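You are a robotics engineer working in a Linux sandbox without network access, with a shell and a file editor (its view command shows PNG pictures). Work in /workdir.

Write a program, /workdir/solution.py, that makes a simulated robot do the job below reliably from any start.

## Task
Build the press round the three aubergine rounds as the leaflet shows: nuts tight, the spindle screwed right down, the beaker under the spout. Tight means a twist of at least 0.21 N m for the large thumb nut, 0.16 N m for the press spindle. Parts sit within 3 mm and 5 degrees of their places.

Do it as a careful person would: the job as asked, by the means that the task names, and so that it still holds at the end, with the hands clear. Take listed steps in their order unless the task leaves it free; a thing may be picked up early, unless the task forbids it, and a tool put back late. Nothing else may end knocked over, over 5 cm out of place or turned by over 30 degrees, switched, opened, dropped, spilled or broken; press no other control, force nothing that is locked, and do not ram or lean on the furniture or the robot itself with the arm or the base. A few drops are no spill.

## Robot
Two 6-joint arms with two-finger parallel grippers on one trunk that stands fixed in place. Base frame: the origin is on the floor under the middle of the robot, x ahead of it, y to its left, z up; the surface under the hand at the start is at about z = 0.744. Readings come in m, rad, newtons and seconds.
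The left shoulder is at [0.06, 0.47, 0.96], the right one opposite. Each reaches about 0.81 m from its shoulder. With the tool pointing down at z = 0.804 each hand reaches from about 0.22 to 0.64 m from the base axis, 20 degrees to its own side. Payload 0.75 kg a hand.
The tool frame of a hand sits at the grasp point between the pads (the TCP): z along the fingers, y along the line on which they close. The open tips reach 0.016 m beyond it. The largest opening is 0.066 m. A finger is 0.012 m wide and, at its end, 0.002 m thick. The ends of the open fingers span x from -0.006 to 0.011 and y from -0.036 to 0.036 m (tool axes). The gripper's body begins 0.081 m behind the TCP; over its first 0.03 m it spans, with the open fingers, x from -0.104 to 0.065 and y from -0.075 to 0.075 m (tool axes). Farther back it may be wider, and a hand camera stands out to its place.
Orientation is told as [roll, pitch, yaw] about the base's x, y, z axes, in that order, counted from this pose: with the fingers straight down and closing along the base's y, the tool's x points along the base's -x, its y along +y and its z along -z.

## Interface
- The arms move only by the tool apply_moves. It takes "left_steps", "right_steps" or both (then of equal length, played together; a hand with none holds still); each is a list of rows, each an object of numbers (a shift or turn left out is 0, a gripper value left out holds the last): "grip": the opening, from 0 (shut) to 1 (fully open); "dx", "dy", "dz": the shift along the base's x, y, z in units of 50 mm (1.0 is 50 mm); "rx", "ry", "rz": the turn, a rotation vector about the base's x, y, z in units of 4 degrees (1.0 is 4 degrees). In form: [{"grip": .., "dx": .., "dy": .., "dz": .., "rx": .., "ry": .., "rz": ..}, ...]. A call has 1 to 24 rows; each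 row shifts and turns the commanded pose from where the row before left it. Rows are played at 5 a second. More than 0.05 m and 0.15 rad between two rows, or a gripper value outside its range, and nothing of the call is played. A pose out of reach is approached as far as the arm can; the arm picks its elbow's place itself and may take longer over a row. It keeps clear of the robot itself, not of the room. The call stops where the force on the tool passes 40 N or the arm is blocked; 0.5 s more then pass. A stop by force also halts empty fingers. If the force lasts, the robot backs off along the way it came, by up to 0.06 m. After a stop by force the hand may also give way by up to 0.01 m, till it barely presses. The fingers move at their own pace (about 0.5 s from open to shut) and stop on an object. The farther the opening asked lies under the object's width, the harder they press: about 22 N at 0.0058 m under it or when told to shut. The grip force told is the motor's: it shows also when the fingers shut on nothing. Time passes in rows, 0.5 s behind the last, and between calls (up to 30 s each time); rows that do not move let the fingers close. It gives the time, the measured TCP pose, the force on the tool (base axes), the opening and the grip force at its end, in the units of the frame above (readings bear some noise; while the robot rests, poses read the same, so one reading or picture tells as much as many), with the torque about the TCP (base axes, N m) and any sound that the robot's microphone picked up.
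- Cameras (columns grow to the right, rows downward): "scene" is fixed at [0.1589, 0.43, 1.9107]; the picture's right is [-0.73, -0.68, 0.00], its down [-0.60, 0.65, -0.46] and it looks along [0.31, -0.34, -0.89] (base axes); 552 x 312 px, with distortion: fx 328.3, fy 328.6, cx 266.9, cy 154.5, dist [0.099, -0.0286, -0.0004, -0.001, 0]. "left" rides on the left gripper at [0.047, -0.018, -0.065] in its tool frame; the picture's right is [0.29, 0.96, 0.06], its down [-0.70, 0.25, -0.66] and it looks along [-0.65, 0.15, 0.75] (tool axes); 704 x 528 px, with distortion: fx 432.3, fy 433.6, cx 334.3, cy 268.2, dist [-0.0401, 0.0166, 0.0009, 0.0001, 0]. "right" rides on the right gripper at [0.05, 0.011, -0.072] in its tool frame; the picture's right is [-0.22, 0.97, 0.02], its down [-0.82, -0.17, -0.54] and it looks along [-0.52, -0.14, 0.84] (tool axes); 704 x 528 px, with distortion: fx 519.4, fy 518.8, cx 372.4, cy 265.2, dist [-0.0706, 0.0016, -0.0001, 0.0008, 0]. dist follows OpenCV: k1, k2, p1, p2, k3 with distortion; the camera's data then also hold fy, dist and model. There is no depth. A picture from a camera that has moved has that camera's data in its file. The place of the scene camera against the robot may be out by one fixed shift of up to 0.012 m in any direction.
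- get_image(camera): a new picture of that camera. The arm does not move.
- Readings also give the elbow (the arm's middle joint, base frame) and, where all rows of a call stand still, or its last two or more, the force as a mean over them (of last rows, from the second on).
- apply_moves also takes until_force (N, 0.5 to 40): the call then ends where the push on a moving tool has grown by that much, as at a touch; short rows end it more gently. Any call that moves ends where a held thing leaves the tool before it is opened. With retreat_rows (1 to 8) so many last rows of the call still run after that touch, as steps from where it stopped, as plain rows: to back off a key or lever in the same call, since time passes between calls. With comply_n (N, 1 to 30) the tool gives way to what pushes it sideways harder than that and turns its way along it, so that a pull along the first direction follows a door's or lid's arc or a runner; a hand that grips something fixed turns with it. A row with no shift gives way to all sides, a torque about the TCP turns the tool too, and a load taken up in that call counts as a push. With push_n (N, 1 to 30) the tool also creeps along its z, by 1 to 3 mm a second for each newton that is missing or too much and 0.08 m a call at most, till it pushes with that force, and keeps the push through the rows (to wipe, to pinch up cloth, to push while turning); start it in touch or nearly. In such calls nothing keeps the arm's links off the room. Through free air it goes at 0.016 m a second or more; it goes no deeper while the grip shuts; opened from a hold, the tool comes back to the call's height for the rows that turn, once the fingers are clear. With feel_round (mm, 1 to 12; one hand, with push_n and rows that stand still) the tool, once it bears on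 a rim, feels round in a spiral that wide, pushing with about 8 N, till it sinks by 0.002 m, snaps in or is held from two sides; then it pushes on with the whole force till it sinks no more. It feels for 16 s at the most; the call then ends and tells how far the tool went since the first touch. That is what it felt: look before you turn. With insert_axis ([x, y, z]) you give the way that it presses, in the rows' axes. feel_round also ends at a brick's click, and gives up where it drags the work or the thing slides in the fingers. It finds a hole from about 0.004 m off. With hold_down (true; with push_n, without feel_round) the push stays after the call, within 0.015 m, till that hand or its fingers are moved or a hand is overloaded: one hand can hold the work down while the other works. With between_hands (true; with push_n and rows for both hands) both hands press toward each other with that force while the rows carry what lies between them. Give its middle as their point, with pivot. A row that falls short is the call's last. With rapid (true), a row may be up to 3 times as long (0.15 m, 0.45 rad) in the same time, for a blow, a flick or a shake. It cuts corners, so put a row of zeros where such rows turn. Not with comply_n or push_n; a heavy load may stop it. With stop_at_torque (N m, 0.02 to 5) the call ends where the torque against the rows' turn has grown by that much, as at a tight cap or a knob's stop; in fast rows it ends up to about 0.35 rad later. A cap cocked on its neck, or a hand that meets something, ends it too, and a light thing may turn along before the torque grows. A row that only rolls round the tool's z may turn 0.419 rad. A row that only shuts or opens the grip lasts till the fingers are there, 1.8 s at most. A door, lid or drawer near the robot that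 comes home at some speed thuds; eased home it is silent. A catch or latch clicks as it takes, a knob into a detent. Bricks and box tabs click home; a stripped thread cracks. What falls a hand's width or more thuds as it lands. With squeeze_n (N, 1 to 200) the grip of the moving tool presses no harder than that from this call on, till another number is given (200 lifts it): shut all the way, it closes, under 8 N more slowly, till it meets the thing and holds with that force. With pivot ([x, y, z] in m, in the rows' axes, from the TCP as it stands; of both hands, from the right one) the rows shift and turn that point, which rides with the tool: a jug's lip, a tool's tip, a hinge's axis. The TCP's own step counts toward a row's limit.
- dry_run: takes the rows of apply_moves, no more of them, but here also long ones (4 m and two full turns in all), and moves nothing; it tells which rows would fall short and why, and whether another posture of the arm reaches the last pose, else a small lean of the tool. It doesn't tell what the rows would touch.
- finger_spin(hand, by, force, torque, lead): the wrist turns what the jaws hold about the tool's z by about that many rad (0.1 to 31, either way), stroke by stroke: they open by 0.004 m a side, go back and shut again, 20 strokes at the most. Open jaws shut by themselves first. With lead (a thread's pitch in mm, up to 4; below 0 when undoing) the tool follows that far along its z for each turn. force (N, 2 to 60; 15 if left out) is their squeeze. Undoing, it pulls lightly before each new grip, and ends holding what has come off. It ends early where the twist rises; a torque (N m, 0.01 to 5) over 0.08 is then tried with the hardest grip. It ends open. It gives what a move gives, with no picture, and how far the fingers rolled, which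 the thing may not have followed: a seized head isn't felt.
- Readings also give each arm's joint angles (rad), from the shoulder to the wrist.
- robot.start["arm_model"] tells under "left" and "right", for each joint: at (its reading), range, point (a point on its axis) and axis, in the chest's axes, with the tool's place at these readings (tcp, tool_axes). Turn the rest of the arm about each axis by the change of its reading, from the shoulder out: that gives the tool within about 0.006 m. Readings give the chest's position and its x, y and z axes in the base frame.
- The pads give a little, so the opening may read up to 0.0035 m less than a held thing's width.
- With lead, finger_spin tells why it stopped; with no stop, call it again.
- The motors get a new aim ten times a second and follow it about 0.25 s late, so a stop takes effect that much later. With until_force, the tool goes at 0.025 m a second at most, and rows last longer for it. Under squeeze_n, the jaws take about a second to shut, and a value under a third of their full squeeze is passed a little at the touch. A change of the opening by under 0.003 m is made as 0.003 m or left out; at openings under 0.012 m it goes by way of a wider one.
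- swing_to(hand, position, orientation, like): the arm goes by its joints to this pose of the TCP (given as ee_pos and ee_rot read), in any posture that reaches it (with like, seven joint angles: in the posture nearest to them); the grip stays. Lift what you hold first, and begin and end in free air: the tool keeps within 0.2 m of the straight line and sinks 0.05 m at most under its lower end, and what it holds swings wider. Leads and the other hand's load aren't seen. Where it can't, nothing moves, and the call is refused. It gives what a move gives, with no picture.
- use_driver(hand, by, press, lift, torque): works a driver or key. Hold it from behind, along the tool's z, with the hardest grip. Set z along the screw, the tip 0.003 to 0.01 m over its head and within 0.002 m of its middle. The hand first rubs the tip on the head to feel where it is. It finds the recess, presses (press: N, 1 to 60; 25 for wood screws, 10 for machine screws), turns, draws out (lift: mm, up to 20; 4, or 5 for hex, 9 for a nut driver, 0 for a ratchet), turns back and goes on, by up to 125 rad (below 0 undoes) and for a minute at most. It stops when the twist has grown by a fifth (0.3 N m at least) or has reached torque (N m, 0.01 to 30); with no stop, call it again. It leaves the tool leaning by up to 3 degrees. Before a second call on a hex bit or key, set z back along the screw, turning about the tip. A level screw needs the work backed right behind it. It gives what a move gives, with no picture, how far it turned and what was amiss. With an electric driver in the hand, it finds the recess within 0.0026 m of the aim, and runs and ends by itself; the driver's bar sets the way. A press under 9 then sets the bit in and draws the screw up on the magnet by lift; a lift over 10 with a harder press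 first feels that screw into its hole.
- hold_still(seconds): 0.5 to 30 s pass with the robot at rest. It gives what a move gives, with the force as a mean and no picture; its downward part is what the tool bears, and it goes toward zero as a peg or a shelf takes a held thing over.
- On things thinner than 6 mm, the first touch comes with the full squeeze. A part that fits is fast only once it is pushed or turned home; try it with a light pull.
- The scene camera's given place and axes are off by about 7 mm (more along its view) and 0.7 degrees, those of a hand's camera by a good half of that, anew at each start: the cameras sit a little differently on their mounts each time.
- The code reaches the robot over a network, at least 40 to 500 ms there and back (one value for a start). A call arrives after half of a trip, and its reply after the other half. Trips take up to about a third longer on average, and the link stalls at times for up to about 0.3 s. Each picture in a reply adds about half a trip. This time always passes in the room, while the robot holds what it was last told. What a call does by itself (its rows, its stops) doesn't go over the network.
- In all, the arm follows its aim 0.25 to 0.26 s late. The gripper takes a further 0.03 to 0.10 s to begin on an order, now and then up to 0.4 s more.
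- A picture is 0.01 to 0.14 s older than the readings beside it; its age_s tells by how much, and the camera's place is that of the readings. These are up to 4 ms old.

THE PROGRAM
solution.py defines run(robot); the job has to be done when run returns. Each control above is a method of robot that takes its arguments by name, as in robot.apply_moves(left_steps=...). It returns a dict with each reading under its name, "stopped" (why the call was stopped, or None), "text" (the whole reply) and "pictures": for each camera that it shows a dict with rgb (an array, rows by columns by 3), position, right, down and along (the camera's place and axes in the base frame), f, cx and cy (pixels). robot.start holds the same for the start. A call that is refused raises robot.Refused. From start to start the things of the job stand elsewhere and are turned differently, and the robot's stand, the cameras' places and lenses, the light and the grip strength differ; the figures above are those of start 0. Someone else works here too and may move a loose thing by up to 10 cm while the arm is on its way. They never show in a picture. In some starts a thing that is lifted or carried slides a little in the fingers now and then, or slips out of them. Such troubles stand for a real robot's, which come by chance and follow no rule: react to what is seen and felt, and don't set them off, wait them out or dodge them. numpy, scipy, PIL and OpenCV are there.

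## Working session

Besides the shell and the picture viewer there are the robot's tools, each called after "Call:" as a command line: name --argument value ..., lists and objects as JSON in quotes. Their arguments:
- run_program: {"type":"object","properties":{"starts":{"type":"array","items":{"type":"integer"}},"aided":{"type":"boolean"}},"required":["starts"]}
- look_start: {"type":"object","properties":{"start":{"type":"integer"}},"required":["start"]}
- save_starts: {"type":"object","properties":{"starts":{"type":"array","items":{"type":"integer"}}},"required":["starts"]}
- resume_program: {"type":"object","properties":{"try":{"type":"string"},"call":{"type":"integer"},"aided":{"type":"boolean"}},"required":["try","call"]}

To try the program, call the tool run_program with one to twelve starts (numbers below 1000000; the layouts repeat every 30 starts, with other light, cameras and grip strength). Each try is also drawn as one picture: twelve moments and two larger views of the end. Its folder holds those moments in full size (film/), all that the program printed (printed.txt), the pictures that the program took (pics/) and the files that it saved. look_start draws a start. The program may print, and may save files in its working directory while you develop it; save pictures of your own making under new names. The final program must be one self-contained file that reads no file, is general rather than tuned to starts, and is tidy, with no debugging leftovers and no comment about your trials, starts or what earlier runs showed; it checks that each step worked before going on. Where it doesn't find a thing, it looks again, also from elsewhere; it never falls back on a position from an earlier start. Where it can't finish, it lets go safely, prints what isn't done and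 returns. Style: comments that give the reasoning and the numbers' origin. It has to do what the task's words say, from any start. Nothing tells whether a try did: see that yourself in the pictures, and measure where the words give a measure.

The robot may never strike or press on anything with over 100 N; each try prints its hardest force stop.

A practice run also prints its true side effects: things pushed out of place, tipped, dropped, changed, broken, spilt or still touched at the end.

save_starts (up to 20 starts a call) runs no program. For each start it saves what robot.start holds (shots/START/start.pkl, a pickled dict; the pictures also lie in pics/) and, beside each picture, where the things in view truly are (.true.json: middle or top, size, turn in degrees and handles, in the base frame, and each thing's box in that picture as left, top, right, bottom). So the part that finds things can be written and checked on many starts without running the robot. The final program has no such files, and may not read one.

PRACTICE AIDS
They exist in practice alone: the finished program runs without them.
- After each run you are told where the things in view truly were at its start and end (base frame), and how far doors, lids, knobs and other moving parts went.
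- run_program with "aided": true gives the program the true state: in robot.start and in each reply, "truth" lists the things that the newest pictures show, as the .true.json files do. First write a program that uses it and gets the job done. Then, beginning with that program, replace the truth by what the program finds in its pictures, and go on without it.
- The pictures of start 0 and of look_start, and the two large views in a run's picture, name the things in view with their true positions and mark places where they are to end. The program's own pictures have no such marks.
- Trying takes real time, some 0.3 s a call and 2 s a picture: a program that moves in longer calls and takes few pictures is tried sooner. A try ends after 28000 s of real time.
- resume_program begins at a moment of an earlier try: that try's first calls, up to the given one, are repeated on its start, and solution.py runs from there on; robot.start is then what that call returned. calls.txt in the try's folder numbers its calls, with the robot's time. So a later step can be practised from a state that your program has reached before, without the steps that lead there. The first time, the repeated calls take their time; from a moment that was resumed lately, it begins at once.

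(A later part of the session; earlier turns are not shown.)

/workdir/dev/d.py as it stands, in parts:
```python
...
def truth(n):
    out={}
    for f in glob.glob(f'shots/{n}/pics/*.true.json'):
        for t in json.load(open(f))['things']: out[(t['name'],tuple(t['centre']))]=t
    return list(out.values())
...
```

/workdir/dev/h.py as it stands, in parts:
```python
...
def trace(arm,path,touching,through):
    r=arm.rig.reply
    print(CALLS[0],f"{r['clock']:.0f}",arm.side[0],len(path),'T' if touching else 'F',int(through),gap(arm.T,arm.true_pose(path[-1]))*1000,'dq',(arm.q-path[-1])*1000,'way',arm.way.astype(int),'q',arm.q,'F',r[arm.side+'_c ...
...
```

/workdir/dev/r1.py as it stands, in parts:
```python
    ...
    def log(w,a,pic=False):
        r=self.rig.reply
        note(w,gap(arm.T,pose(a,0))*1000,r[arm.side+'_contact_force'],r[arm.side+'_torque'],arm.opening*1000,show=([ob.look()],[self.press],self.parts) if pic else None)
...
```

Call:
run_program --starts '[0,3,6,9,10,13,14,22]' --aided true

```text
start 0: the program ran to its end; ended at 403 s after 179 calls; force stops 3, the hardest at 40 N; side effects: ap base was pushed out of place; ap round is still touched; picture: runs/019_start0/film.png
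truly, at the start (base frame, m): aubergine round middle [0.483, -0.12, 0.764], turned -15.0 degrees; aubergine round middle [0.494, -0.216, 0.764], turned -85.0 degrees; aubergine round middle [0.502, -0.3, 0.764], turned -85.0 degrees; post sleeve middle [0.552, -0.322, 0.779], turned 158.0 degrees; post sleeve middle [0.656, -0.395, 0.768], turned 140.0 degrees; press hoop middle [0.688, -0.216, 0.762], turned -90.0 degrees; press stave middle [0.455, 0.201, 0.803], turned 95.0 degrees; press stave middle [0.45, 0.257, 0.803], turned 95.0 degrees; press stave middle [0.42, 0.312, 0.803], turned 110.0 degrees; press stave middle [0.44, 0.37, 0.803], turned -85.0 degrees; press stave middle [0.496, 0.212, 0.803], turned 90.0 degrees; press stave middle [0.54, 0.253, 0.803], turned 114.0 degrees; press stave middle [0.508, 0.319, 0.803], turned 92.0 degrees; press stave middle [0.525, 0.376, 0.803], turned 103.0 degrees; pressing plate middle [0.571, -0.185, 0.774], turned 66.0 degrees; press crossbar middle [0.614, 0.328, 0.763], turned -85.0 degrees
truly, at the end (base frame, m): aubergine round middle [0.482, -0.119, 0.764], turned -15.0 degrees; aubergine round middle [0.433, 0.058, 0.865], turned -147.0 degrees; aubergine round middle [0.501, -0.299, 0.764], turned -85.0 degrees; post sleeve middle [0.551, -0.321, 0.779], turned 158.0 degrees; post sleeve middle [0.656, -0.395, 0.768], turned 140.0 degrees; press hoop middle [0.687, -0.215, 0.762], turned -90.0 degrees; press stave middle [0.454, 0.202, 0.803], turned 95.0 degrees; press stave middle [0.449, 0.258, 0.803], turned 95.0 degrees; press stave middle [0.42, 0.313, 0.803], turned 110.0 degrees; press stave middle [0.439, 0.371, 0.803], turned -85.0 degrees; press stave middle [0.496, 0.213, 0.803],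 turned 90.0 degrees; press stave middle [0.539, 0.254, 0.803], turned 114.0 degrees; press stave middle [0.508, 0.32, 0.803], turned 92.0 degrees; press stave middle [0.525, 0.377, 0.803], turned 103.0 degrees; pressing plate middle [0.571, -0.184, 0.774], turned 66.0 degrees; press crossbar middle [0.614, 0.329, 0.763], turned -85.0 degrees
Mishap('the left arm was stopped on its way')

start 3: the program ran to its end; ended at 135 s after 64 calls; force stops 1, the hardest at 40 N; side effects: ap base is still touched; picture: runs/019_start3/film.png
truly, at the start (base frame, m): aubergine round middle [0.445, -0.079, 0.75], turned -20.0 degrees; aubergine round middle [0.475, -0.165, 0.75], turned -86.0 degrees; aubergine round middle [0.481, -0.249, 0.75], turned -86.0 degrees; post sleeve middle [0.522, -0.29, 0.765], turned 12.0 degrees; post sleeve middle [0.574, -0.366, 0.742], turned -1.0 degrees; press hoop middle [0.698, -0.244, 0.748], turned 83.0 degrees; press stave middle [0.445, 0.252, 0.788], turned 94.0 degrees; press stave middle [0.441, 0.308, 0.788], turned 94.0 degrees; press stave middle [0.417, 0.342, 0.788], turned 99.0 degrees; press stave middle [0.433, 0.42, 0.788], turned -86.0 degrees; press stave middle [0.484, 0.257, 0.788], turned 88.0 degrees; press stave middle [0.504, 0.313, 0.788], turned 96.0 degrees; press stave middle [0.5, 0.369, 0.788], turned 94.0 degrees; press stave middle [0.497, 0.425, 0.788], turned 94.0 degrees; pressing plate middle [0.58, -0.158, 0.76], turned 32.0 degrees; press crossbar middle [0.587, 0.352, 0.749], turned 68.0 degrees
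truly, at the end (base frame, m): aubergine round middle [0.445, -0.079, 0.75], turned -20.0 degrees; aubergine round middle [0.476, -0.165, 0.75], turned -86.0 degrees; aubergine round middle [0.481, -0.249, 0.75], turned -86.0 degrees; post sleeve middle [0.522, -0.29, 0.765], turned 12.0 degrees; post sleeve middle [0.574, -0.366, 0.742], turned -1.0 degrees; press hoop middle [0.698, -0.244, 0.748], turned 83.0 degrees; press stave middle [0.445, 0.252, 0.788], turned 94.0 degrees; press stave middle [0.441, 0.308, 0.788], turned 94.0 degrees; press stave middle [0.417, 0.342, 0.788], turned 99.0 degrees; press stave middle [0.433, 0.42, 0.788], turned -86.0 degrees; press stave middle [0.484, 0.257, 0.788], turned 88.0 degrees; press stave middle [0.504, 0.313, 0.788], turned 96.0 degrees; press stave middle [0.5, 0.369, 0.788], turned 94.0 degrees; press stave middle [0.497, 0.425, 0.788], turned 94.0 degrees; pressing plate middle [0.58, -0.158, 0.76], turned 32.0 degrees; press crossbar middle [0.587, 0.352, 0.749], turned 68.0 degrees
Mishap('the left arm was stopped')

start 6: the program ran to its end; ended at 1492 s after 674 calls; force stops 1, the hardest at 40 N; side effects: ap base was pushed out of place; picture: runs/019_start6/film.png
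truly, at the start (base frame, m): aubergine round middle [0.432, -0.162, 0.758], turned -76.0 degrees; aubergine round middle [0.459, -0.217, 0.758], turned -92.0 degrees; aubergine round middle [0.456, -0.3, 0.758], turned -92.0 degrees; post sleeve middle [0.594, -0.297, 0.773], turned 178.0 degrees; post sleeve middle [0.515, -0.301, 0.773], turned -2.0 degrees; press hoop middle [0.654, -0.23, 0.756], turned 99.0 degrees; press stave middle [0.474, 0.193, 0.796], turned 88.0 degrees; press stave middle [0.476, 0.249, 0.796], turned 88.0 degrees; press stave middle [0.478, 0.304, 0.796], turned 89.0 degrees; press stave middle [0.481, 0.359, 0.796], turned -92.0 degrees; press stave middle [0.537, 0.191, 0.796], turned -90.0 degrees; press stave middle [0.517, 0.234, 0.796], turned 94.0 degrees; press stave middle [0.52, 0.295, 0.796], turned 95.0 degrees; press stave middle [0.543, 0.357, 0.796], turned 88.0 degrees; pressing plate middle [0.532, -0.232, 0.768], turned 11.0 degrees; press crossbar middle [0.599, 0.452, 0.755], turned 109.0 degrees
truly, at the end (base frame, m): aubergine round middle [0.487, 0.015, 0.843], turned -47.0 degrees; aubergine round middle [0.486, 0.014, 0.859], turned -34.0 degrees; aubergine round middle [0.487, 0.014, 0.826], turned -170.0 degrees; post sleeve middle [0.488, 0.092, 0.832], turned 169.0 degrees; press hoop middle [0.486, 0.014, 0.861], turned 88.0 degrees; press stave middle [0.474, 0.193, 0.796], turned 88.0 degrees; press stave middle [0.476, 0.249, 0.796], turned 88.0 degrees; press stave middle [0.478, 0.304, 0.796], turned 89.0 degrees; press stave middle [0.481, 0.359, 0.796], turned -92.0 degrees; press stave middle [0.537, 0.191, 0.796], turned -90.0 degrees; press stave middle [0.517, 0.234, 0.796], turned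 94.0 degrees; press stave middle [0.52, 0.295, 0.796], turned 95.0 degrees; press stave middle [0.543, 0.357, 0.796], turned 88.0 degrees; pressing plate middle [0.532, -0.232, 0.768], turned 11.0 degrees; press crossbar middle [0.599, 0.452, 0.755], turned 109.0 degrees; drip beaker middle [0.565, -0.122, 0.767], turned 28.0 degrees
Mishap('a hoop is not to be found')

start 9: the program ran to its end; ended at 721 s after 341 calls; force stops 0; side effects: ap base was pushed out of place; ap hoop is still touched; picture: runs/019_start9/film.png
truly, at the start (base frame, m): aubergine round middle [0.497, -0.119, 0.759], turned 82.0 degrees; aubergine round middle [0.478, -0.222, 0.759], turned -89.0 degrees; aubergine round middle [0.479, -0.306, 0.759], turned -89.0 degrees; post sleeve middle [0.607, -0.398, 0.763], turned 93.0 degrees; post sleeve middle [0.688, -0.377, 0.774], turned -105.0 degrees; press hoop middle [0.678, -0.251, 0.757], turned -66.0 degrees; press stave middle [0.473, 0.191, 0.797], turned 94.0 degrees; press stave middle [0.448, 0.237, 0.797], turned 94.0 degrees; press stave middle [0.496, 0.293, 0.797], turned 75.0 degrees; press stave middle [0.471, 0.359, 0.797], turned -89.0 degrees; press stave middle [0.512, 0.205, 0.797], turned 83.0 degrees; press stave middle [0.536, 0.248, 0.797], turned 91.0 degrees; press stave middle [0.535, 0.303, 0.797], turned 91.0 degrees; press stave middle [0.535, 0.359, 0.797], turned 91.0 degrees; pressing plate middle [0.56, -0.229, 0.769], turned 28.0 degrees; press crossbar middle [0.615, 0.465, 0.752], turned -9.0 degrees
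truly, at the end (base frame, m): aubergine round middle [0.476, 0.024, 0.861], turned 11.0 degrees; aubergine round middle [0.475, 0.025, 0.828], turned -32.0 degrees; aubergine round middle [0.475, 0.024, 0.844], turned -13.0 degrees; post sleeve middle [0.475, 0.103, 0.833], turned 38.0 degrees; post sleeve middle [0.476, -0.055, 0.833], turned -120.0 degrees; press hoop middle [0.475, 0.023, 0.977], turned -91.0 degrees; press stave middle [0.473, 0.191, 0.797], turned 94.0 degrees; press stave middle [0.448, 0.237, 0.797], turned 94.0 degrees; press stave middle [0.496, 0.293, 0.797], turned 75.0 degrees; press stave middle [0.471, 0.359, 0.797], turned -89.0 degrees; press stave middle [0.512, 0.205, 0.797], turned 83.0 degrees; press stave middle [0.536, 0.248, 0.797], turned 91.0 degrees; press stave middle [0.535, 0.303, 0.797], turned 91.0 degrees; press stave middle [0.535, 0.359, 0.797], turned 91.0 degrees; pressing plate middle [0.56, -0.229, 0.769], turned 28.0 degrees; press crossbar middle [0.615, 0.465, 0.752], turned -9.0 degrees
Refused('it found no way there; nothing moved')

start 10: the program ran to its end; ended at 972 s after 460 calls; force stops 0; side effects: ap base was pushed out of place; picture: runs/019_start10/film.png
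truly, at the start (base frame, m): aubergine round middle [0.483, -0.172, 0.767], turned -38.0 degrees; aubergine round middle [0.477, -0.246, 0.767], turned -91.0 degrees; aubergine round middle [0.475, -0.334, 0.767], turned -91.0 degrees; post sleeve middle [0.528, -0.359, 0.782], turned -147.0 degrees; post sleeve middle [0.577, -0.417, 0.782], turned -11.0 degrees; press hoop middle [0.709, -0.254, 0.765], turned -53.0 degrees; press stave middle [0.484, 0.188, 0.807], turned 89.0 degrees; press stave middle [0.485, 0.246, 0.807], turned 86.0 degrees; press stave middle [0.487, 0.305, 0.807], turned 89.0 degrees; press stave middle [0.488, 0.363, 0.807], turned -91.0 degrees; press stave middle [0.55, 0.186, 0.807], turned 89.0 degrees; press stave middle [0.528, 0.227, 0.807], turned -104.0 degrees; press stave middle [0.553, 0.303, 0.807], turned 87.0 degrees; press stave middle [0.554, 0.362, 0.807], turned 89.0 degrees; pressing plate middle [0.576, -0.259, 0.777], turned 44.0 degrees; press crossbar middle [0.641, 0.285, 0.766], turned -95.0 degrees
truly, at the end (base frame, m): aubergine round middle [0.483, 0.011, 0.874], turned -127.0 degrees; aubergine round middle [0.484, 0.011, 0.839], turned 12.0 degrees; press hoop middle [0.483, 0.011, 0.876], turned -91.0 degrees; press stave middle [0.514, -0.021, 0.863], turned 42.0 degrees; press stave middle [0.485, 0.246, 0.807], turned 86.0 degrees; press stave middle [0.486, 0.305, 0.807], turned 89.0 degrees; press stave middle [0.488, 0.363, 0.807], turned -91.0 degrees; press stave middle [0.55, 0.186, 0.807], turned 89.0 degrees; press stave middle [0.528, 0.227, 0.807], turned -104.0 degrees; press stave middle [0.553, 0.303, 0.807], turned 87.0 degrees; press stave middle [0.554, 0.362, 0.807], turned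 89.0 degrees; pressing plate middle [0.576, -0.259, 0.777], turned 44.0 degrees; press crossbar middle [0.641, 0.285, 0.766], turned -95.0 degrees; drip beaker middle [0.574, -0.169, 0.777], turned 17.0 degrees; large thumb nut middle [0.686, 0.148, 0.765], turned -30.0 degrees; large thumb nut middle [0.742, 0.278, 0.765], turned -84.0 degrees
Mishap('no hand can take the stave to its place')

start 13: the program ran to its end; ended at 647 s after 280 calls; force stops 0; side effects: ap base was pushed out of place; picture: runs/019_start13/film.png
truly, at the start (base frame, m): aubergine round middle [0.437, -0.201, 0.753], turned 158.0 degrees; aubergine round middle [0.465, -0.297, 0.753], turned -87.0 degrees; aubergine round middle [0.469, -0.385, 0.753], turned -87.0 degrees; post sleeve middle [0.654, -0.42, 0.768], turned -47.0 degrees; post sleeve middle [0.542, -0.38, 0.768], turned -48.0 degrees; press hoop middle [0.693, -0.288, 0.751], turned -93.0 degrees; press stave middle [0.44, 0.138, 0.793], turned -89.0 degrees; press stave middle [0.436, 0.197, 0.793], turned 93.0 degrees; press stave middle [0.459, 0.247, 0.793], turned 79.0 degrees; press stave middle [0.43, 0.314, 0.793], turned -87.0 degrees; press stave middle [0.506, 0.142, 0.793], turned 93.0 degrees; press stave middle [0.503, 0.2, 0.793], turned 93.0 degrees; press stave middle [0.5, 0.259, 0.793], turned 93.0 degrees; press stave middle [0.473, 0.323, 0.793], turned 95.0 degrees; pressing plate middle [0.544, -0.298, 0.764], turned 15.0 degrees; press crossbar middle [0.566, 0.418, 0.75], turned -100.0 degrees
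truly, at the end (base frame, m): aubergine round middle [0.479, -0.126, 0.843], turned 160.0 degrees; aubergine round middle [0.479, -0.126, 0.86], turned -84.0 degrees; aubergine round middle [0.479, -0.126, 0.825], turned -69.0 degrees; post sleeve middle [0.654, -0.42, 0.768], turned -47.0 degrees; post sleeve middle [0.497, -0.045, 0.831], turned -155.0 degrees; press hoop middle [0.693, -0.288, 0.751], turned -93.0 degrees; press stave middle [0.44, 0.138, 0.793], turned -89.0 degrees; press stave middle [0.436, 0.197, 0.793], turned 93.0 degrees; press stave middle [0.459, 0.247, 0.793], turned 79.0 degrees; press stave middle [0.43, 0.314, 0.793], turned -87.0 degrees; press stave middle [0.506, 0.142, 0.793], turned 93.0 degrees; press stave middle [0.503, 0.2, 0.793], turned 93.0 degrees; press stave middle [0.5, 0.259, 0.793], turned 93.0 degrees; press stave middle [0.473, 0.323, 0.793], turned 95.0 degrees; pressing plate middle [0.544, -0.298, 0.764], turned 15.0 degrees; press crossbar middle [0.566, 0.418, 0.75], turned -100.0 degrees
Lost('the sleeve is not where it was')

start 14: the program ran to its end; ended at 1455 s after 702 calls; force stops 6, the hardest at 40 N; side effects: ap base was pushed out of place; picture: runs/019_start14/film.png
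truly, at the start (base frame, m): aubergine round middle [0.451, -0.043, 0.765], turned -130.0 degrees; aubergine round middle [0.474, -0.143, 0.765], turned -89.0 degrees; aubergine round middle [0.476, -0.23, 0.765], turned -89.0 degrees; post sleeve middle [0.533, -0.222, 0.78], turned 143.0 degrees; post sleeve middle [0.594, -0.279, 0.78], turned 172.0 degrees; press hoop middle [0.692, -0.151, 0.763], turned -57.0 degrees; press stave middle [0.436, 0.287, 0.804], turned 105.0 degrees; press stave middle [0.464, 0.344, 0.804], turned 91.0 degrees; press stave middle [0.463, 0.402, 0.804], turned 91.0 degrees; press stave middle [0.462, 0.46, 0.804], turned -89.0 degrees; press stave middle [0.53, 0.288, 0.804], turned -90.0 degrees; press stave middle [0.508, 0.335, 0.804], turned 92.0 degrees; press stave middle [0.528, 0.403, 0.804], turned 91.0 degrees; press stave middle [0.549, 0.457, 0.804], turned 99.0 degrees; pressing plate middle [0.573, -0.122, 0.775], turned -10.0 degrees; press crossbar middle [0.624, 0.318, 0.764], turned -70.0 degrees
truly, at the end (base frame, m): aubergine round middle [0.474, 0.072, 0.836], turned -98.0 degrees; aubergine round middle [0.503, 0.043, 0.855], turned 20.0 degrees; aubergine round middle [0.468, 0.078, 0.853], turned -11.0 degrees; post sleeve middle [0.516, -0.013, 0.842], turned 88.0 degrees; post sleeve middle [0.489, 0.149, 0.842], turned -105.0 degrees; press hoop middle [0.502, 0.068, 0.873], turned -80.0 degrees; press stave middle [0.436, 0.288, 0.804], turned 105.0 degrees; press stave middle [0.538, 0.043, 0.86], turned 55.0 degrees; press stave middle [0.546, 0.076, 0.86], turned -80.0 degrees; press stave middle [0.51, 0.024, 0.86], turned 10.0 degrees; press stave middle [0.53, 0.288, 0.804], turned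 -90.0 degrees; press stave middle [0.508, 0.335, 0.804], turned 92.0 degrees; press stave middle [0.528, 0.404, 0.804], turned 91.0 degrees; press stave middle [0.495, 0.111, 0.86], turned -170.0 degrees; pressing plate middle [0.573, -0.122, 0.775], turned -10.0 degrees; press crossbar middle [0.624, 0.319, 0.764], turned -70.0 degrees
Mishap('the right arm was stopped on its way')

start 22: the program ran to its end; ended at 16 s after 10 calls; force stops 0; side effects: none; picture: runs/019_start22/film.png
truly, at the start (base frame, m): aubergine round middle [0.424, -0.011, 0.766], turned 153.0 degrees; aubergine round middle [0.453, -0.091, 0.766], turned -83.0 degrees; aubergine round middle [0.463, -0.176, 0.766], turned -83.0 degrees; post sleeve middle [0.597, -0.274, 0.757], turned 9.0 degrees; post sleeve middle [0.664, -0.26, 0.769], turned 176.0 degrees; press hoop middle [0.696, -0.13, 0.764], turned 76.0 degrees; press stave middle [0.402, 0.328, 0.804], turned 97.0 degrees; press stave middle [0.396, 0.384, 0.804], turned 97.0 degrees; press stave middle [0.389, 0.441, 0.804], turned 97.0 degrees; press stave middle [0.382, 0.497, 0.804], turned -83.0 degrees; press stave middle [0.466, 0.335, 0.804], turned 97.0 degrees; press stave middle [0.46, 0.392, 0.804], turned 97.0 degrees; press stave middle [0.428, 0.449, 0.804], turned 93.0 degrees; press stave middle [0.427, 0.495, 0.804], turned 97.0 degrees; pressing plate middle [0.543, -0.06, 0.776], turned 167.0 degrees; press crossbar middle [0.532, 0.422, 0.765], turned -73.0 degrees
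truly, at the end (base frame, m): aubergine round middle [0.424, -0.011, 0.766], turned 153.0 degrees; aubergine round middle [0.453, -0.091, 0.766], turned -83.0 degrees; aubergine round middle [0.463, -0.176, 0.766], turned -83.0 degrees; post sleeve middle [0.597, -0.274, 0.757], turned 9.0 degrees; post sleeve middle [0.664, -0.26, 0.769], turned 176.0 degrees; press hoop middle [0.696, -0.13, 0.764], turned 76.0 degrees; press stave middle [0.402, 0.328, 0.804], turned 97.0 degrees; press stave middle [0.396, 0.384, 0.804], turned 97.0 degrees; press stave middle [0.389, 0.441, 0.804], turned 97.0 degrees; press stave middle [0.466, 0.335, 0.804], turned 97.0 degrees; press stave middle [0.46, 0.392, 0.804], turned 97.0 degrees; press stave middle [0.428, 0.449, 0.804], turned 93.0 degrees; press stave middle [0.427, 0.495, 0.804], turned 97.0 degrees; pressing plate middle [0.543, -0.06, 0.776], turned 167.0 degrees; press crossbar middle [0.532, 0.422, 0.765], turned -73.0 degrees; drip beaker middle [0.521, 0.022, 0.775], turned 64.0 degrees
Mishap('the left arm cannot reach there')
```

```bash
cd /workdir; paste - - - < tmp/mem.txt | awk '{print $1,$4,$(NF-2)}' | tr '\n' ';'; echo; cat > dev/lg.sh <<'E'
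#!/bin/bash
# lg.sh run start [from to]
awk -v a=${3:-0} -v b=${4:-99999} '$1+0>=a && $1+0<=b' /workdir/runs/$1_start$2/log.txt | grep -v ' press \[' | cut -c1-170
E
cat > dev/tr.sh <<'E'
#!/bin/bash
awk -v a=$3 -v b=$4 '$1+0>=a && $1+0<=b' /workdir/runs/$1_start$2/trace.txt | sed -E 's/ +/ /g; s/\[ /[/g; s/ \]/]/g'
E
chmod +x dev/*.sh; dev/lg.sh 019 3 55; dev/tr.sh 019 3 58 64; echo; dev/lg.sh 019 0 60 | head -24
```

```text
13:14:03 318 0.15,;13:15:03 682 0.05,;13:16:03 1609 0.57,;13:17:03 2324 2.15,;13:18:03 2447 4.16,;13:19:03 2187 2.40,;13:20:03 2188 1.08,;13:21:03 2199 0.64,;13:22:03 2196 0.38,;13:23:03 2195 0.25,;13:24:03 1888 0.22,;13:25:03 1866 0.41,;13:26:03 1865 0.20,;13:27:03 1866 0.16,;13:28:03 1566 0.20,;13:29:03 1563 0.25,;13:30:03 1253 0.09,;13:31:03 1266 0.10,;13:32:03 1267 0.07,;13:33:03 1268 0.12,;13:34:03 1276 0.10,;13:35:03 979 0.17,;13:36:03 971 0.11,;13:37:03 958 0.10,;13:38:03 941 0.12,;13:39:03 947 0.18,;13:40:03 939 0.06,;13:41:03 944 0.19,;13:42:03 942 0.20,;13:43:03 945 0.20,;13:44:03 651 0.23,;13:45:03 652 0.08,;13:46:03 608 0.03,;13:47:03 613 0.01,;13:48:03 616 0.08,;13:49:03 615 0.03,;13:50:03 604 0.04,;
60 135s board 0.429 [-0.41  0.18 -0.22 -0.17  0.27  1.21] 
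60 138s stave [0.97 0.97 0.95 0.95 0.94 0.9  0.89 0.84 0.56 0.51 0.45 0.41 0.41 0.41 0.4  0.36 0.34 0.33 0.31 0.3 ] 
60 147s crossbar [1.36 0.76 0.66 0.65 0.61 0.59] 
60 148s thumb nut [1.04 0.94 0.3  0.25 0.24 0.24 0.21 0.2 ] 
60 155s spindle [0.67 0.33 0.32 0.31 0.3  0.24] 
60 157s aubergine round [1.54 1.51 1.47 0.63 0.53 0.37 0.35 0.33 0.33 0.32] 
60 159s sleeve [1.28 1.14 0.63 0.53 0.5  0.5  0.49 0.45] 
60 161s hoop [1.27 0.28 0.27 0.26 0.25 0.21] 
60 163s pressing plate [1.24 0.48 0.41 0.39 0.36 0.33] 
60 163s beaker [1.4  0.38 0.34 0.33 0.28 0.27] 
60 163s CHECKPOINT survey 
60 163s pull left [ 0.14 -0.31 -0.94] 0.516 
60 163s pull right [ 0.22  0.45 -0.87] 0.100 
64 190s STOP stopped in row 4 (left hand): the force on the tool passed its limit at 40 N (the readings are from after the stop); the commanded pose is now the measured o
64 190s Traceback (most recent call last):
64 190s CHECKPOINT end 
58 100 r 6 F 1 [-0.85 -0.23 -0.43 7.1 -2.12 0.83] dq [-1.69 -8.17 17.45 7.21 -13.57 -5.73] way [1 -1 -1 -1 1 1] q [0.46 0.64 0.98 0.18 1.23 1.42] F [2.3, 1.4, -5.6] [0.17, -0.2, 0.02] 65.9
60 104 r 17 F 1 [1.45 0.87 -1.02 -0.37 -0.32 2.4] dq [6.05 2.93 1.21 -0.23 -4.57 3.64] way [-1 -1 1 -1 1 -1] q [-0.36 -0.44 1.94 -0.01 1.65 -0.45] F [9.2, -1.6, 5.0] [-0.07, -0.29, -0.04] 65.9
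62 132 l 17 F 1 [-0.61 -2.84 1.31 -1.71 -1.47 0.15] dq [-5.38 -0.35 -3.53 0.99 0.46 -6.4] way [-1 1 -1 -1 -1 1] q [-0.49 0.58 1.37 -0.24 0.89 0.77] F [-8.6, 5.7, 2.6] [0.19, 0.22, -0.03] 30.0
63 134 l 5 F 1 [7.37 2.46 23.93 -22.45 -45.09 -1.8] dq [10.88 -44.18 4.09 -5.44 -6.79 17.97] way [-1 1 -1 -1 -1 1] q [-0.5 0.63 1.36 -0.25 0.82 0.79] F [-19.7, 16.5, 19.8] [-0.89, -0.64, -0.19] 30.0
64 135 l 4 F 0 [10.08 1.89 24.72 -23.97 -49.73 -5.37] dq [12.48 -38.59 -7.98 -5.89 -3.97 22.96] way [-1 1 -1 1 1 -1] q [-0.49 0.64 1.34 -0.25 0.82 0.8] F [-1.1, 0.4, 1.2] [-0.01, -0.23, -0.05] 30.0

60 120s board 0.558 [-0.37 -0.25 -0.17 -0.    0.26  1.39] 
60 121s stave [1.15 1.07 1.07 1.05 1.02 1.01 0.98 0.89 0.69 0.65 0.64 0.62 0.55 0.53 0.51 0.44 0.41 0.4  0.34 0.32] 
60 128s crossbar [1.45 0.76 0.74 0.73 0.72 0.72] 
60 129s thumb nut [1.22 1.16 0.28 0.24 0.21 0.2 ] 
60 139s spindle [0.75 0.47 0.41 0.37 0.36 0.31] 
60 145s aubergine round [1.52 1.5  1.43 0.58 0.36 0.31 0.3  0.28 0.26 0.19] 
60 152s sleeve [1.31 1.26 0.57 0.54 0.52 0.5  0.47 0.42] 
60 159s hoop [1.24 0.29 0.29 0.27 0.25 0.24] 
60 162s pressing plate [1.36 0.43 0.36 0.32 0.31 0.27] 
60 163s beaker [1.34 0.3  0.27 0.24 0.24 0.24] 
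60 163s CHECKPOINT survey 
60 163s pull left [ 0.29 -0.41 -0.87] 0.403 
60 163s pull right [ 0.21  0.45 -0.87] 0.214 
69 209s slid [-81.24  -7.29  -0.  ] [-84.51  -8.08   0.02] [([17.4, -11.2, -9.1], 0.0147), ([19.6, 19.2, -5.5], 0.0147)] 
70 212s slid [-85.14  -7.6   -0.  ] [-84.51  -8.08   0.02] [([15.7, -12.0, -7.4], 0.0147), ([19.7, 17.6, -6.1], 0.0147)] 
71 215s slid [-85.18  -7.53  -0.  ] [-84.51  -8.08   0.02] [([-7.0, 3.7, -0.7], 0.0147), ([-16.5, -15.3, 1.5], 0.0147)] 
80 234s CHECKPOINT slid 
84 242s followed aubergine round [0.37 0.34 0.31] [ 0.15 -0.56  0.26 -0.35 -0.09  0.02] v0084.jpg
86 247s plan aubergine round right 2.581 54.461 [ 0.61  0.   -0.79] [ 0.3  -0.53 -0.79] False 
87 248s glance 0.042 92.272 
87 248s MISHAP the aubergine round is not where it was ['    self.pick(part, leg)', '    ~~~~~~~~~^^^^^^^^^^^', '  File "solution.py", line 1580, in pick'] 
94 265s aubergine round [1.44 0.61 0.5  0.35 0.28 0.27] 
94 265s hunted [ 0.5  -0.21] 0 v0094.jpg
99 279s followed aubergine round [0.7] [ 0.42  0.35 -1.72 -1.57 -0.24 -1.52] v0099.jpg
```

```bash
cd /workdir && cat > dev/vw.py <<'E'
#!/usr/bin/env python
# vw.py run start:call ... -> tmp/a.png
import sys,cv2,numpy as np
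run=sys.argv[1]; ims=[]
for a in sys.argv[2:]:
    s,n=a.split(':'); im=cv2.imread(f'/workdir/runs/{run}_start{s}/v{int(n):04d}.jpg')
    for k in range(im.shape[1]//704):
        i=im[:,k*704:k*704+704].copy(); cv2.putText(i,a,(5,25),0,.8,(0,255,255),2); ims.append(i)
c=3 if len(ims)>4 or len(ims)==3 else 2
ims+=[ims[0]*0]*(-len(ims)%c)
o=np.vstack([np.hstack(ims[i:i+c]) for i in range(0,len(ims),c)]); z=min(1,1500/o.shape[1])
cv2.imwrite('/workdir/tmp/a.png',cv2.resize(o,None,fx=z,fy=z,interpolation=cv2.INTER_AREA))
E
cat > dev/th.py <<'E'
#!/usr/bin/env python
# th.py run start name from to : changes in truth
import sys,numpy as np
run,s,name,a,b=sys.argv[1:6]; seen=[]; tol=float(sys.argv[6]) if len(sys.argv)>6 else 1.5
for l in open(f'/workdir/runs/{run}_start{s}/truth.txt'):
    n,d=l.split(' ',1)
    if name not in d or int(n)>int(b) or int(n)<int(a)-15: continue
    d=eval(d); k=np.r_[np.array(d['centre'])*1000,d.get('tilt',0)]
    if not any(abs(k-o).max()<tol for o in seen):
        seen.append(k)
        if int(n)>=int(a): print(n,d['name'].split()[-1],d['centre'],'yaw',d.get('yaw'),'tilt',d.get('tilt'))
E
chmod +x dev/*.py; dev/lg.sh 019 0 100; dev/th.py 019 0 round 60 200; dev/tr.sh 019 0 100 125; dev/vw.py 019 0:84 0:99
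```

```text
101 283s plan aubergine round right 2.711 54.461 [ 0.61  0.   -0.79] [ 0.16  0.59 -0.79] False 
102 284s glance 0.762 92.421 
104 286s at grasp [ 0.7   0.05  0.62 -1.06 -2.08 -2.93] 
105 289s gripped 53.100 54.461 [ 0.24  0.46  0.12  1.19 -1.11  0.2 ] 
113 326s STOP stopped in row 23 (right hand): the arm was blocked (hand on the other arm); the commanded pose is now the measured one 
113 326s MISHAP the left arm was stopped on its way ['    self.move(arm, poses[best], heights)', '    ~~~~~~~~~^^^^^^^^^^^^^^^^^^^^^^^^^^^', '  File "solution.py", line 1
114 328s STOP stopped in row 4 (right hand): the force on the tool passed its limit at 40 N (the readings are from after the stop); the commanded pose is now the measured
124 366s followed aubergine round [0.63] [-0.11  0.07 -0.36 -1.57 14.65  4.45] v0124.jpg
135 394s followed aubergine round [0.61] [ 0.   -0.39 -1.81 -0.79  0.28  0.55] v0135.jpg
137 397s plan aubergine round right 2.458 54.461 [ 0.61  0.   -0.79] [-0.43 -0.43 -0.8 ] False 
138 398s glance 0.746 92.978 
139 399s at grasp [-0.5  -0.04 -0.36  0.83  1.67  1.19] 
140 401s gripped 53.400 54.461 [ 0.07  0.22 -0.68 -1.77 -3.44  0.4 ] 
146 426s STOP stopped in row 22 (right hand): the arm was blocked (hand on the other arm); the commanded pose is now the measured one 
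146 426s MISHAP the left arm was stopped on its way ['    self.move(arm, poses[best], heights)', '    ~~~~~~~~~^^^^^^^^^^^^^^^^^^^^^^^^^^^', '  File "solution.py", line 1
147 428s STOP stopped in row 4 (right hand): the force on the tool passed its limit at 40 N (the readings are from after the stop); the commanded pose is now the measured
157 465s followed aubergine round [0.64] [-0.42 -0.1   0.26 -8.79 17.82 -4.24] v0157.jpg
168 491s followed aubergine round [0.66] [ 0.03 -0.29 -0.64 -0.66  0.05  0.32] v0168.jpg
170 494s plan aubergine round right 2.457 54.461 [ 0.61  0.   -0.79] [-0.43 -0.43 -0.79] False 
171 495s glance 0.759 92.704 
172 496s at grasp [ 0.26  0.05 -0.22 -0.96  1.34  2.08] 
173 498s gripped 53.100 54.461 [ 0.59  1.25 -0.7   1.22 -1.96  0.56] 
179 541s STOP stopped in row 18 (left hand): the force on the tool passed its limit at 40 N (the readings are from after the stop) (hand on the other arm); the commanded 
179 541s MISHAP the left arm was stopped on its way ['    self.move(arm, poses[best], heights)', '    ~~~~~~~~~^^^^^^^^^^^^^^^^^^^^^^^^^^^', '  File "solution.py", line 1
179 541s Traceback (most recent call last):
179 541s CHECKPOINT end 
83 round [0.5, -0.186, 0.764] yaw -84.0 tilt 0
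106 round [0.5, -0.187, 0.789] yaw -84.0 tilt 0
107 round [0.504, -0.104, 1.024] yaw 38.0 tilt 60
108 round [0.473, 0.034, 1.048] yaw -154.0 tilt 9
109 round [0.47, 0.035, 0.881] yaw -154.0 tilt 0
113 round [0.387, 0.086, 0.862] yaw -142.0 tilt 4
114 round [0.357, 0.107, 0.858] yaw -138.0 tilt 7
115 round [0.359, 0.105, 0.857] yaw -138.0 tilt 7
116 round [0.314, -0.259, 0.932] yaw 72.0 tilt 1
117 round [0.302, -0.274, 0.809] yaw 65.0 tilt 3
127 round [0.296, -0.274, 0.76] yaw 65.0 tilt 1
128 round [0.296, -0.274, 0.753] yaw 65.0 tilt 1
141 round [0.295, -0.275, 0.777] yaw 65.0 tilt 1
142 round [0.461, -0.035, 1.019] yaw 179.0 tilt 16
146 round [0.389, 0.087, 0.865] yaw -143.0 tilt 4
147 round [0.377, 0.097, 0.861] yaw -141.0 tilt 6
149 round [0.301, -0.272, 0.938] yaw 65.0 tilt 2
150 round [0.301, -0.272, 0.809] yaw 65.0 tilt 2
175 round [0.463, -0.034, 1.021] yaw 179.0 tilt 17
176 round [0.469, 0.037, 0.883] yaw -154.0 tilt 0
179 round [0.433, 0.058, 0.865] yaw -147.0 tilt 4
101 213 r 14 F 1 [0.91 -0.97 -0.17 -3.02 -4.64 -2.77] dq [-0.74 -0.75 1.36 -0.78 -5.94 -1.26] way [-1 -1 1 1 -1 -1] q [0.39 0.63 1.72 0.94 0.62 1.41] F [13.2, 5.0, -5.9] [0.01, 0.21, 0.22] 65.8
103 215 r 5 T 1 [1.92 0.23 2.06 3.18 -2.15 -5.24] dq [-1.01 -1.99 -3.64 0.43 0.07 4.98] way [0 1 -1 1 -1 -1] q [0.39 0.69 1.71 1.01 0.6 1.34] F [-7.9, -5.6, 5.6] [0.05, 0.29, 0.23] 65.8
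104 216 r 2 T 1 [0.7 0.05 0.62 -1.06 -2.08 -2.93] dq [0.65 -1.3 -0.51 -1.58 -3.12 3.63] way [1 1 1 0 0 -1] q [0.39 0.69 1.72 1.01 0.59 1.33] F [3.4, 0.3, 3.3] [-0.12, -0.15, -0.13] 65.8
106 219 r 5 F 1 [-0.37 -0.26 -0.36 -4.85 -0.03 0.38] dq [1.33 -0.75 0.58 -7.82 -2.17 6.44] way [0 -1 1 -1 1 1] q [0.39 0.63 1.72 0.93 0.62 1.42] F [11.6, 4.5, -8.6] [-0.02, -0.28, -0.25] 53.1
109 232 r 55 F 1 [-1.16 1.87 -2.02 -7.19 4.2 -0.85] dq [3.46 15.04 -24.06 4.04 16.74 -7.05] way [1 1 1 -1 -1 1] q [1.07 0.92 0.8 -0.66 1.11 -2.] F [2.8, 6.4, 5.3] [-0.28, 0.16, -0.23] 53.1
111 237 l 17 F 1 [-0.5 -0.03 -0.45 4.47 0.04 2.38] dq [-1.17 -3.23 4.92 3.58 -3.97 -1.98] way [-1 1 -1 -1 -1 -1] q [-0.34 0.72 1.09 -1.05 1.42 -1.01] F [-15.9, 7.1, -0.1] [0.11, 0.13, -0.39] 65.8
113 242 l 35 F 0 [88.5 70.3 -7.19 -505.8 526.01 1086.48] dq [396.17 103.2 -421.35 -929.21 204.55 -46.98] way [-1 1 1 1 -1 -1] q [-0.94 0.24 1.78 0.58 1.03 -0.78] F [-6.1, 9.6, -1.6] [-0.2, -0.19, -0.22] 65.5
114 244 r 3 T 0 [-29.48 20.22 -27.33 -47.73 23.99 83.08] dq [49.21 81.78 -79.62 26.85 25.67 -60.85] way [0 -1 -1 1 1 -1] q [1.27 1.01 0.69 -0.59 1.19 -2.17] F [7.1, 21.9, 0.1] [-0.28, 0.14, -0.2] 53.1
115 248 l 17 F 1 [-0.14 -3.36 10.2 -14.42 -23.36 -20.9] dq [5.83 -12.03 -24.96 -22.11 20.59 24.39] way [1 -1 1 -1 1 1] q [0.36 -0.45 1.91 -0.01 1.66 0.41] F [9.6, 2.3, 3.8] [0.25, -0.33, 0.04] 65.8
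117 256 r 31 F 1 [4.62 0.18 24.92 -50.9 4.2 -6.62] dq [4.03 -21.42 -46.77 -20.63 106.54 26.41] way [-1 1 1 -1 -1 1] q [0.74 0.64 1.65 -0.12 1.57 -0.02] F [1.7, 2.0, 5.2] [-0.18, 0.29, -0.05] 53.1
119 264 l 33 F 1 [-1.23 0. 1.75 -1.45 9.56 -5.03] dq [0.86 -1.22 -2.25 4.12 10.66 -10.27] way [-1 1 1 -1 -1 1] q [-0.9 0.76 1.42 -1.42 0.75 2.66] F [3.4, -1.8, 4.2] [-0.03, 0.16, -0.38] 65.8
122 272 l 35 F 1 [0.2 -2.44 -4.51 13.79 -5.02 6.59] dq [-4.54 24.08 -34.06 16.63 22.91 -13.33] way [-1 -1 1 1 -1 -1] q [-1.34 0.78 0.83 0.09 0.84 -1.48] F [6.3, -26.2, 2.1] [0.37, 0.2, 0.02] 65.8
```

View /workdir/tmp/a.png

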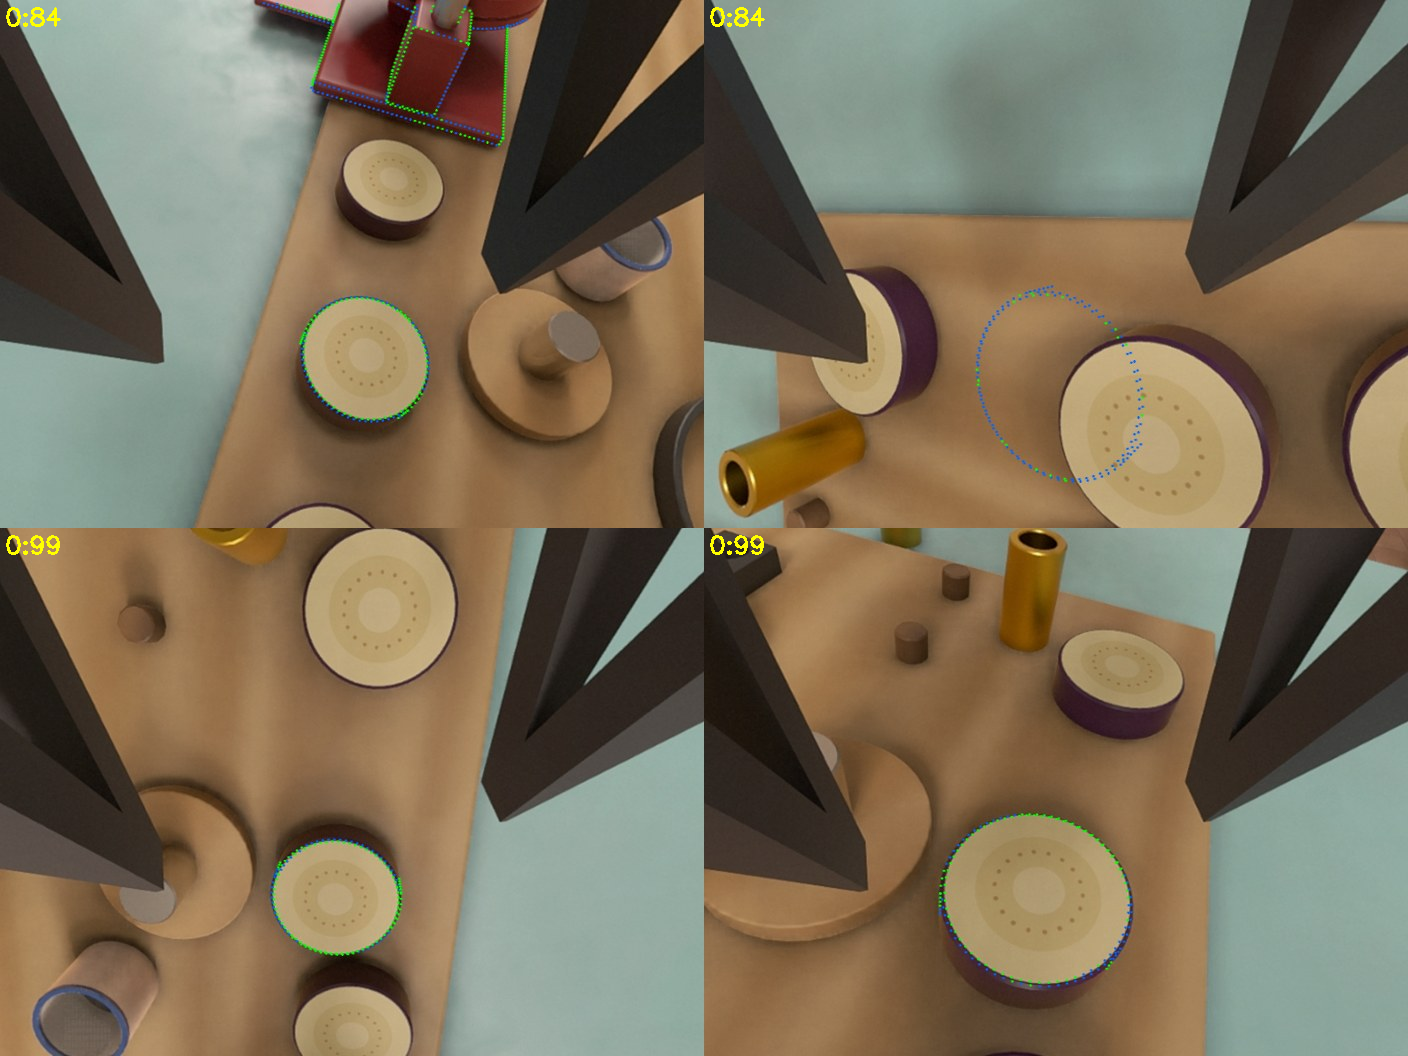

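```bash
cd /workdir && for s in 6 9 10 13 14; do echo == $s; dev/lg.sh 019 $s 61 | grep -E 'MISHAP|STOP|SHORT|CHECKP|SOUND' | cut -c1-130 | awk '/CHECKP/{printf "%s:%s ",$1,$4; next}{print}'; done
```

```text
== 6
80:slid 112:round0 150:round1 187:round2 221 535s MISHAP the sleeve is not where it was ['    self.pick(part, leg)', '    ~~~~~~~~~^^^^^^^^^^^', '  File "solution.py", lin
268:sleeve0 293 693s STOP stopped in row 16 (left hand): the arm was blocked; the commanded pose is now the measured one 
293 693s MISHAP the left arm was stopped on its way ['    self.move(arm, poses[best], heights)', '    ~~~~~~~~~^^^^^^^^^^^^^^^^^^^
342:sleeve1 372 910s STOP stopped in row 23 (left hand): the force on the tool passed its limit at 40 N (the readings are from after the stop)
372 910s MISHAP the left arm was stopped on its way ['    self.move(arm, poses[best], heights)', '    ~~~~~~~~~^^^^^^^^^^^^^^^^^^^
373 916s STOP stopped in row 6 (right hand): the held thing left the tool; the commanded pose is now the measured one 
382 937s MISHAP the hoop is not seen in the fingers ['    self.measure(arm, at_press=False)', '    ~~~~~~~~~~~~^^^^^^^^^^^^^^^^^^^
531 1361s MISHAP a hoop is not to be found ['    self.hunt(lost.kind, lost.middle)', '    ~~~~~~~~~^^^^^^^^^^^^^^^^^^^^^^^^', '  F
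674 1750s MISHAP a hoop is not to be found ['    self.hunt(kind, put(self.board.T, [0.12, 0.35 if kind.side == "left" else -0.3, 0
674:end == 9
80:slid 112:round0 147:round1 183:round2 226:sleeve0 268:sleeve1 287 707s SHORT ['left hand out of reach, approached as far as the arm canrow 14 (row 14: the arm would meet the other arm; short b
288 708s MISHAP the left arm was stopped on its way ['    self.move(arm, poses[best], heights)', '    ~~~~~~~~~^^^^^^^^^^^^^^^^^^^
316 789s STOP stopped in row 5 (right hand): the held thing left the tool; the commanded pose is now the measured one 
316 789s MISHAP the right arm was stopped on its way ['    self.move(arm, tool(clear, kind.aside))', '    ~~~~~~~~~^^^^^^^^^^^^^^^
340 858s SHORT ['left hand out of reach, approached as far as the arm canrow 11 (row 11: the arm would meet the other arm; short b
340:end == 10
81:slid 111:round0 145:round1 178:round2 219:sleeve0 257:sleeve1 300:hoop0 318 819s STOP stopped in row 18 (right hand): the arm was blocked (hand on the other arm); the commanded pose is now the measured 
318 819s MISHAP the right arm was stopped on its way ['    self.move(arm, poses[best], heights)', '    ~~~~~~~~~^^^^^^^^^^^^^^^^^^
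352 910s STOP stopped in row 18 (right hand): the arm was blocked (hand on the other arm); the commanded pose is now the measured 
352 910s MISHAP the right arm was stopped on its way ['    self.move(arm, poses[best], heights)', '    ~~~~~~~~~^^^^^^^^^^^^^^^^^^
383 1000s STOP stopped in row 17 (right hand): the arm was blocked; the commanded pose is now the measured one 
383 1000s MISHAP the right arm was stopped on its way ['    self.move(arm, poses[best], heights)', '    ~~~~~~~~~^^^^^^^^^^^^^^^^^
436:stave0 443 1162s MISHAP no hand can take the stave to its place ['  File "solution.py", line 1812, in fit', '    arm = self.fetch(kind, p
448 1174s MISHAP no hand can take the stave to its place ['  File "solution.py", line 1812, in fit', '    arm = self.fetch(kind, p
454 1188s MISHAP no hand can take the stave to its place ['  File "solution.py", line 1812, in fit', '    arm = self.fetch(kind, p
460 1202s MISHAP no hand can take the stave to its place ['  File "solution.py", line 1812, in fit', '    arm = self.fetch(kind, p
460:end == 13
61:survey 81:slid 117:round0 151:round1 185:round2 224 593s MISHAP the press is not to be seen ['    self.register(pictures, 4 * slide)', '    ~~~~~~~~~~~~~^^^^^^^^^^^^^^^^^^^^^', '
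231 612s MISHAP the sleeve is not where it was ['    self.locate(leg.arm, part, leg.pose)', '    ~~~~~~~~~~~^^^^^^^^^^^^^^^^^^^^^^
254 669s MISHAP the sleeve is not where it was ['    self.locate(leg.arm, part, leg.pose)', '    ~~~~~~~~~~~^^^^^^^^^^^^^^^^^^^^^^
280 746s MISHAP the sleeve is not where it was ['    self.locate(leg.arm, part, leg.pose)', '    ~~~~~~~~~~~^^^^^^^^^^^^^^^^^^^^^^
280:end == 14
61:survey 82:slid 116:round0 170:round1 207:round2 271:sleeve0 308:sleeve1 325 782s STOP stopped in row 5 (right hand): the force on the tool passed its limit at 40 N (the readings are from after the stop)
325 782s MISHAP the right arm was stopped on its way ['    self.move(arm, shift(z=0.03) @ goal @ inv(arm.hold))', '    ~~~~~~~~~^^
385:hoop0 426 1126s MISHAP the stave does not go in ['    self.peck(arm, tool(low - 4 * MM))', '    ~~~~~~~~~^^^^^^^^^^^^^^^^^^^^^^^^^', '  
462 1243s MISHAP the press is not to be seen ['    self.register(pictures, 4 * slide)', '    ~~~~~~~~~~~~~^^^^^^^^^^^^^^^^^^^^^', 
516:stave0 555:stave1 585 1639s STOP stopped in row 17 (right hand): the force on the tool passed its limit at 40 N (the readings are from after the sto
585 1639s MISHAP the right arm was stopped on its way ['    self.move(arm, poses[best], heights)', '    ~~~~~~~~~^^^^^^^^^^^^^^^^^
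586 1651s STOP stopped in row 9 (left hand): the force on the tool passed its limit at 40 N (the readings are from after the stop)
641:stave2 686 1992s MISHAP the press is not to be seen ['    self.register(pictures, 4 * slide)', '    ~~~~~~~~~~~~~^^^^^^^^^^^^^^^^^^^^^', 
700 2041s STOP stopped in row 4 (right hand): the force on the tool passed its limit at 40 N (the readings are from after the stop
700 2041s MISHAP the right arm was stopped ['    self.go(arm, T)', '    ~~~~~~~^^^^^^^^', '  File "solution.py", line 1521, in go'
701 2049s STOP stopped in row 6 (right hand): the force on the tool passed its limit at 40 N (the readings are from after the stop
701 2049s MISHAP the right arm was stopped on its way ['    self.move(arm, home)', '    ~~~~~~~~~^^^^^^^^^^^', '  File "solution.p
702 2053s STOP stopped in row 4 (right hand): the force on the tool passed its limit at 40 N (the readings are from after the stop
702 2053s MISHAP the right arm was stopped on its way ['    self.move(arm, home)', '    ~~~~~~~~~^^^^^^^^^^^', '  File "solution.p
702:end 
```

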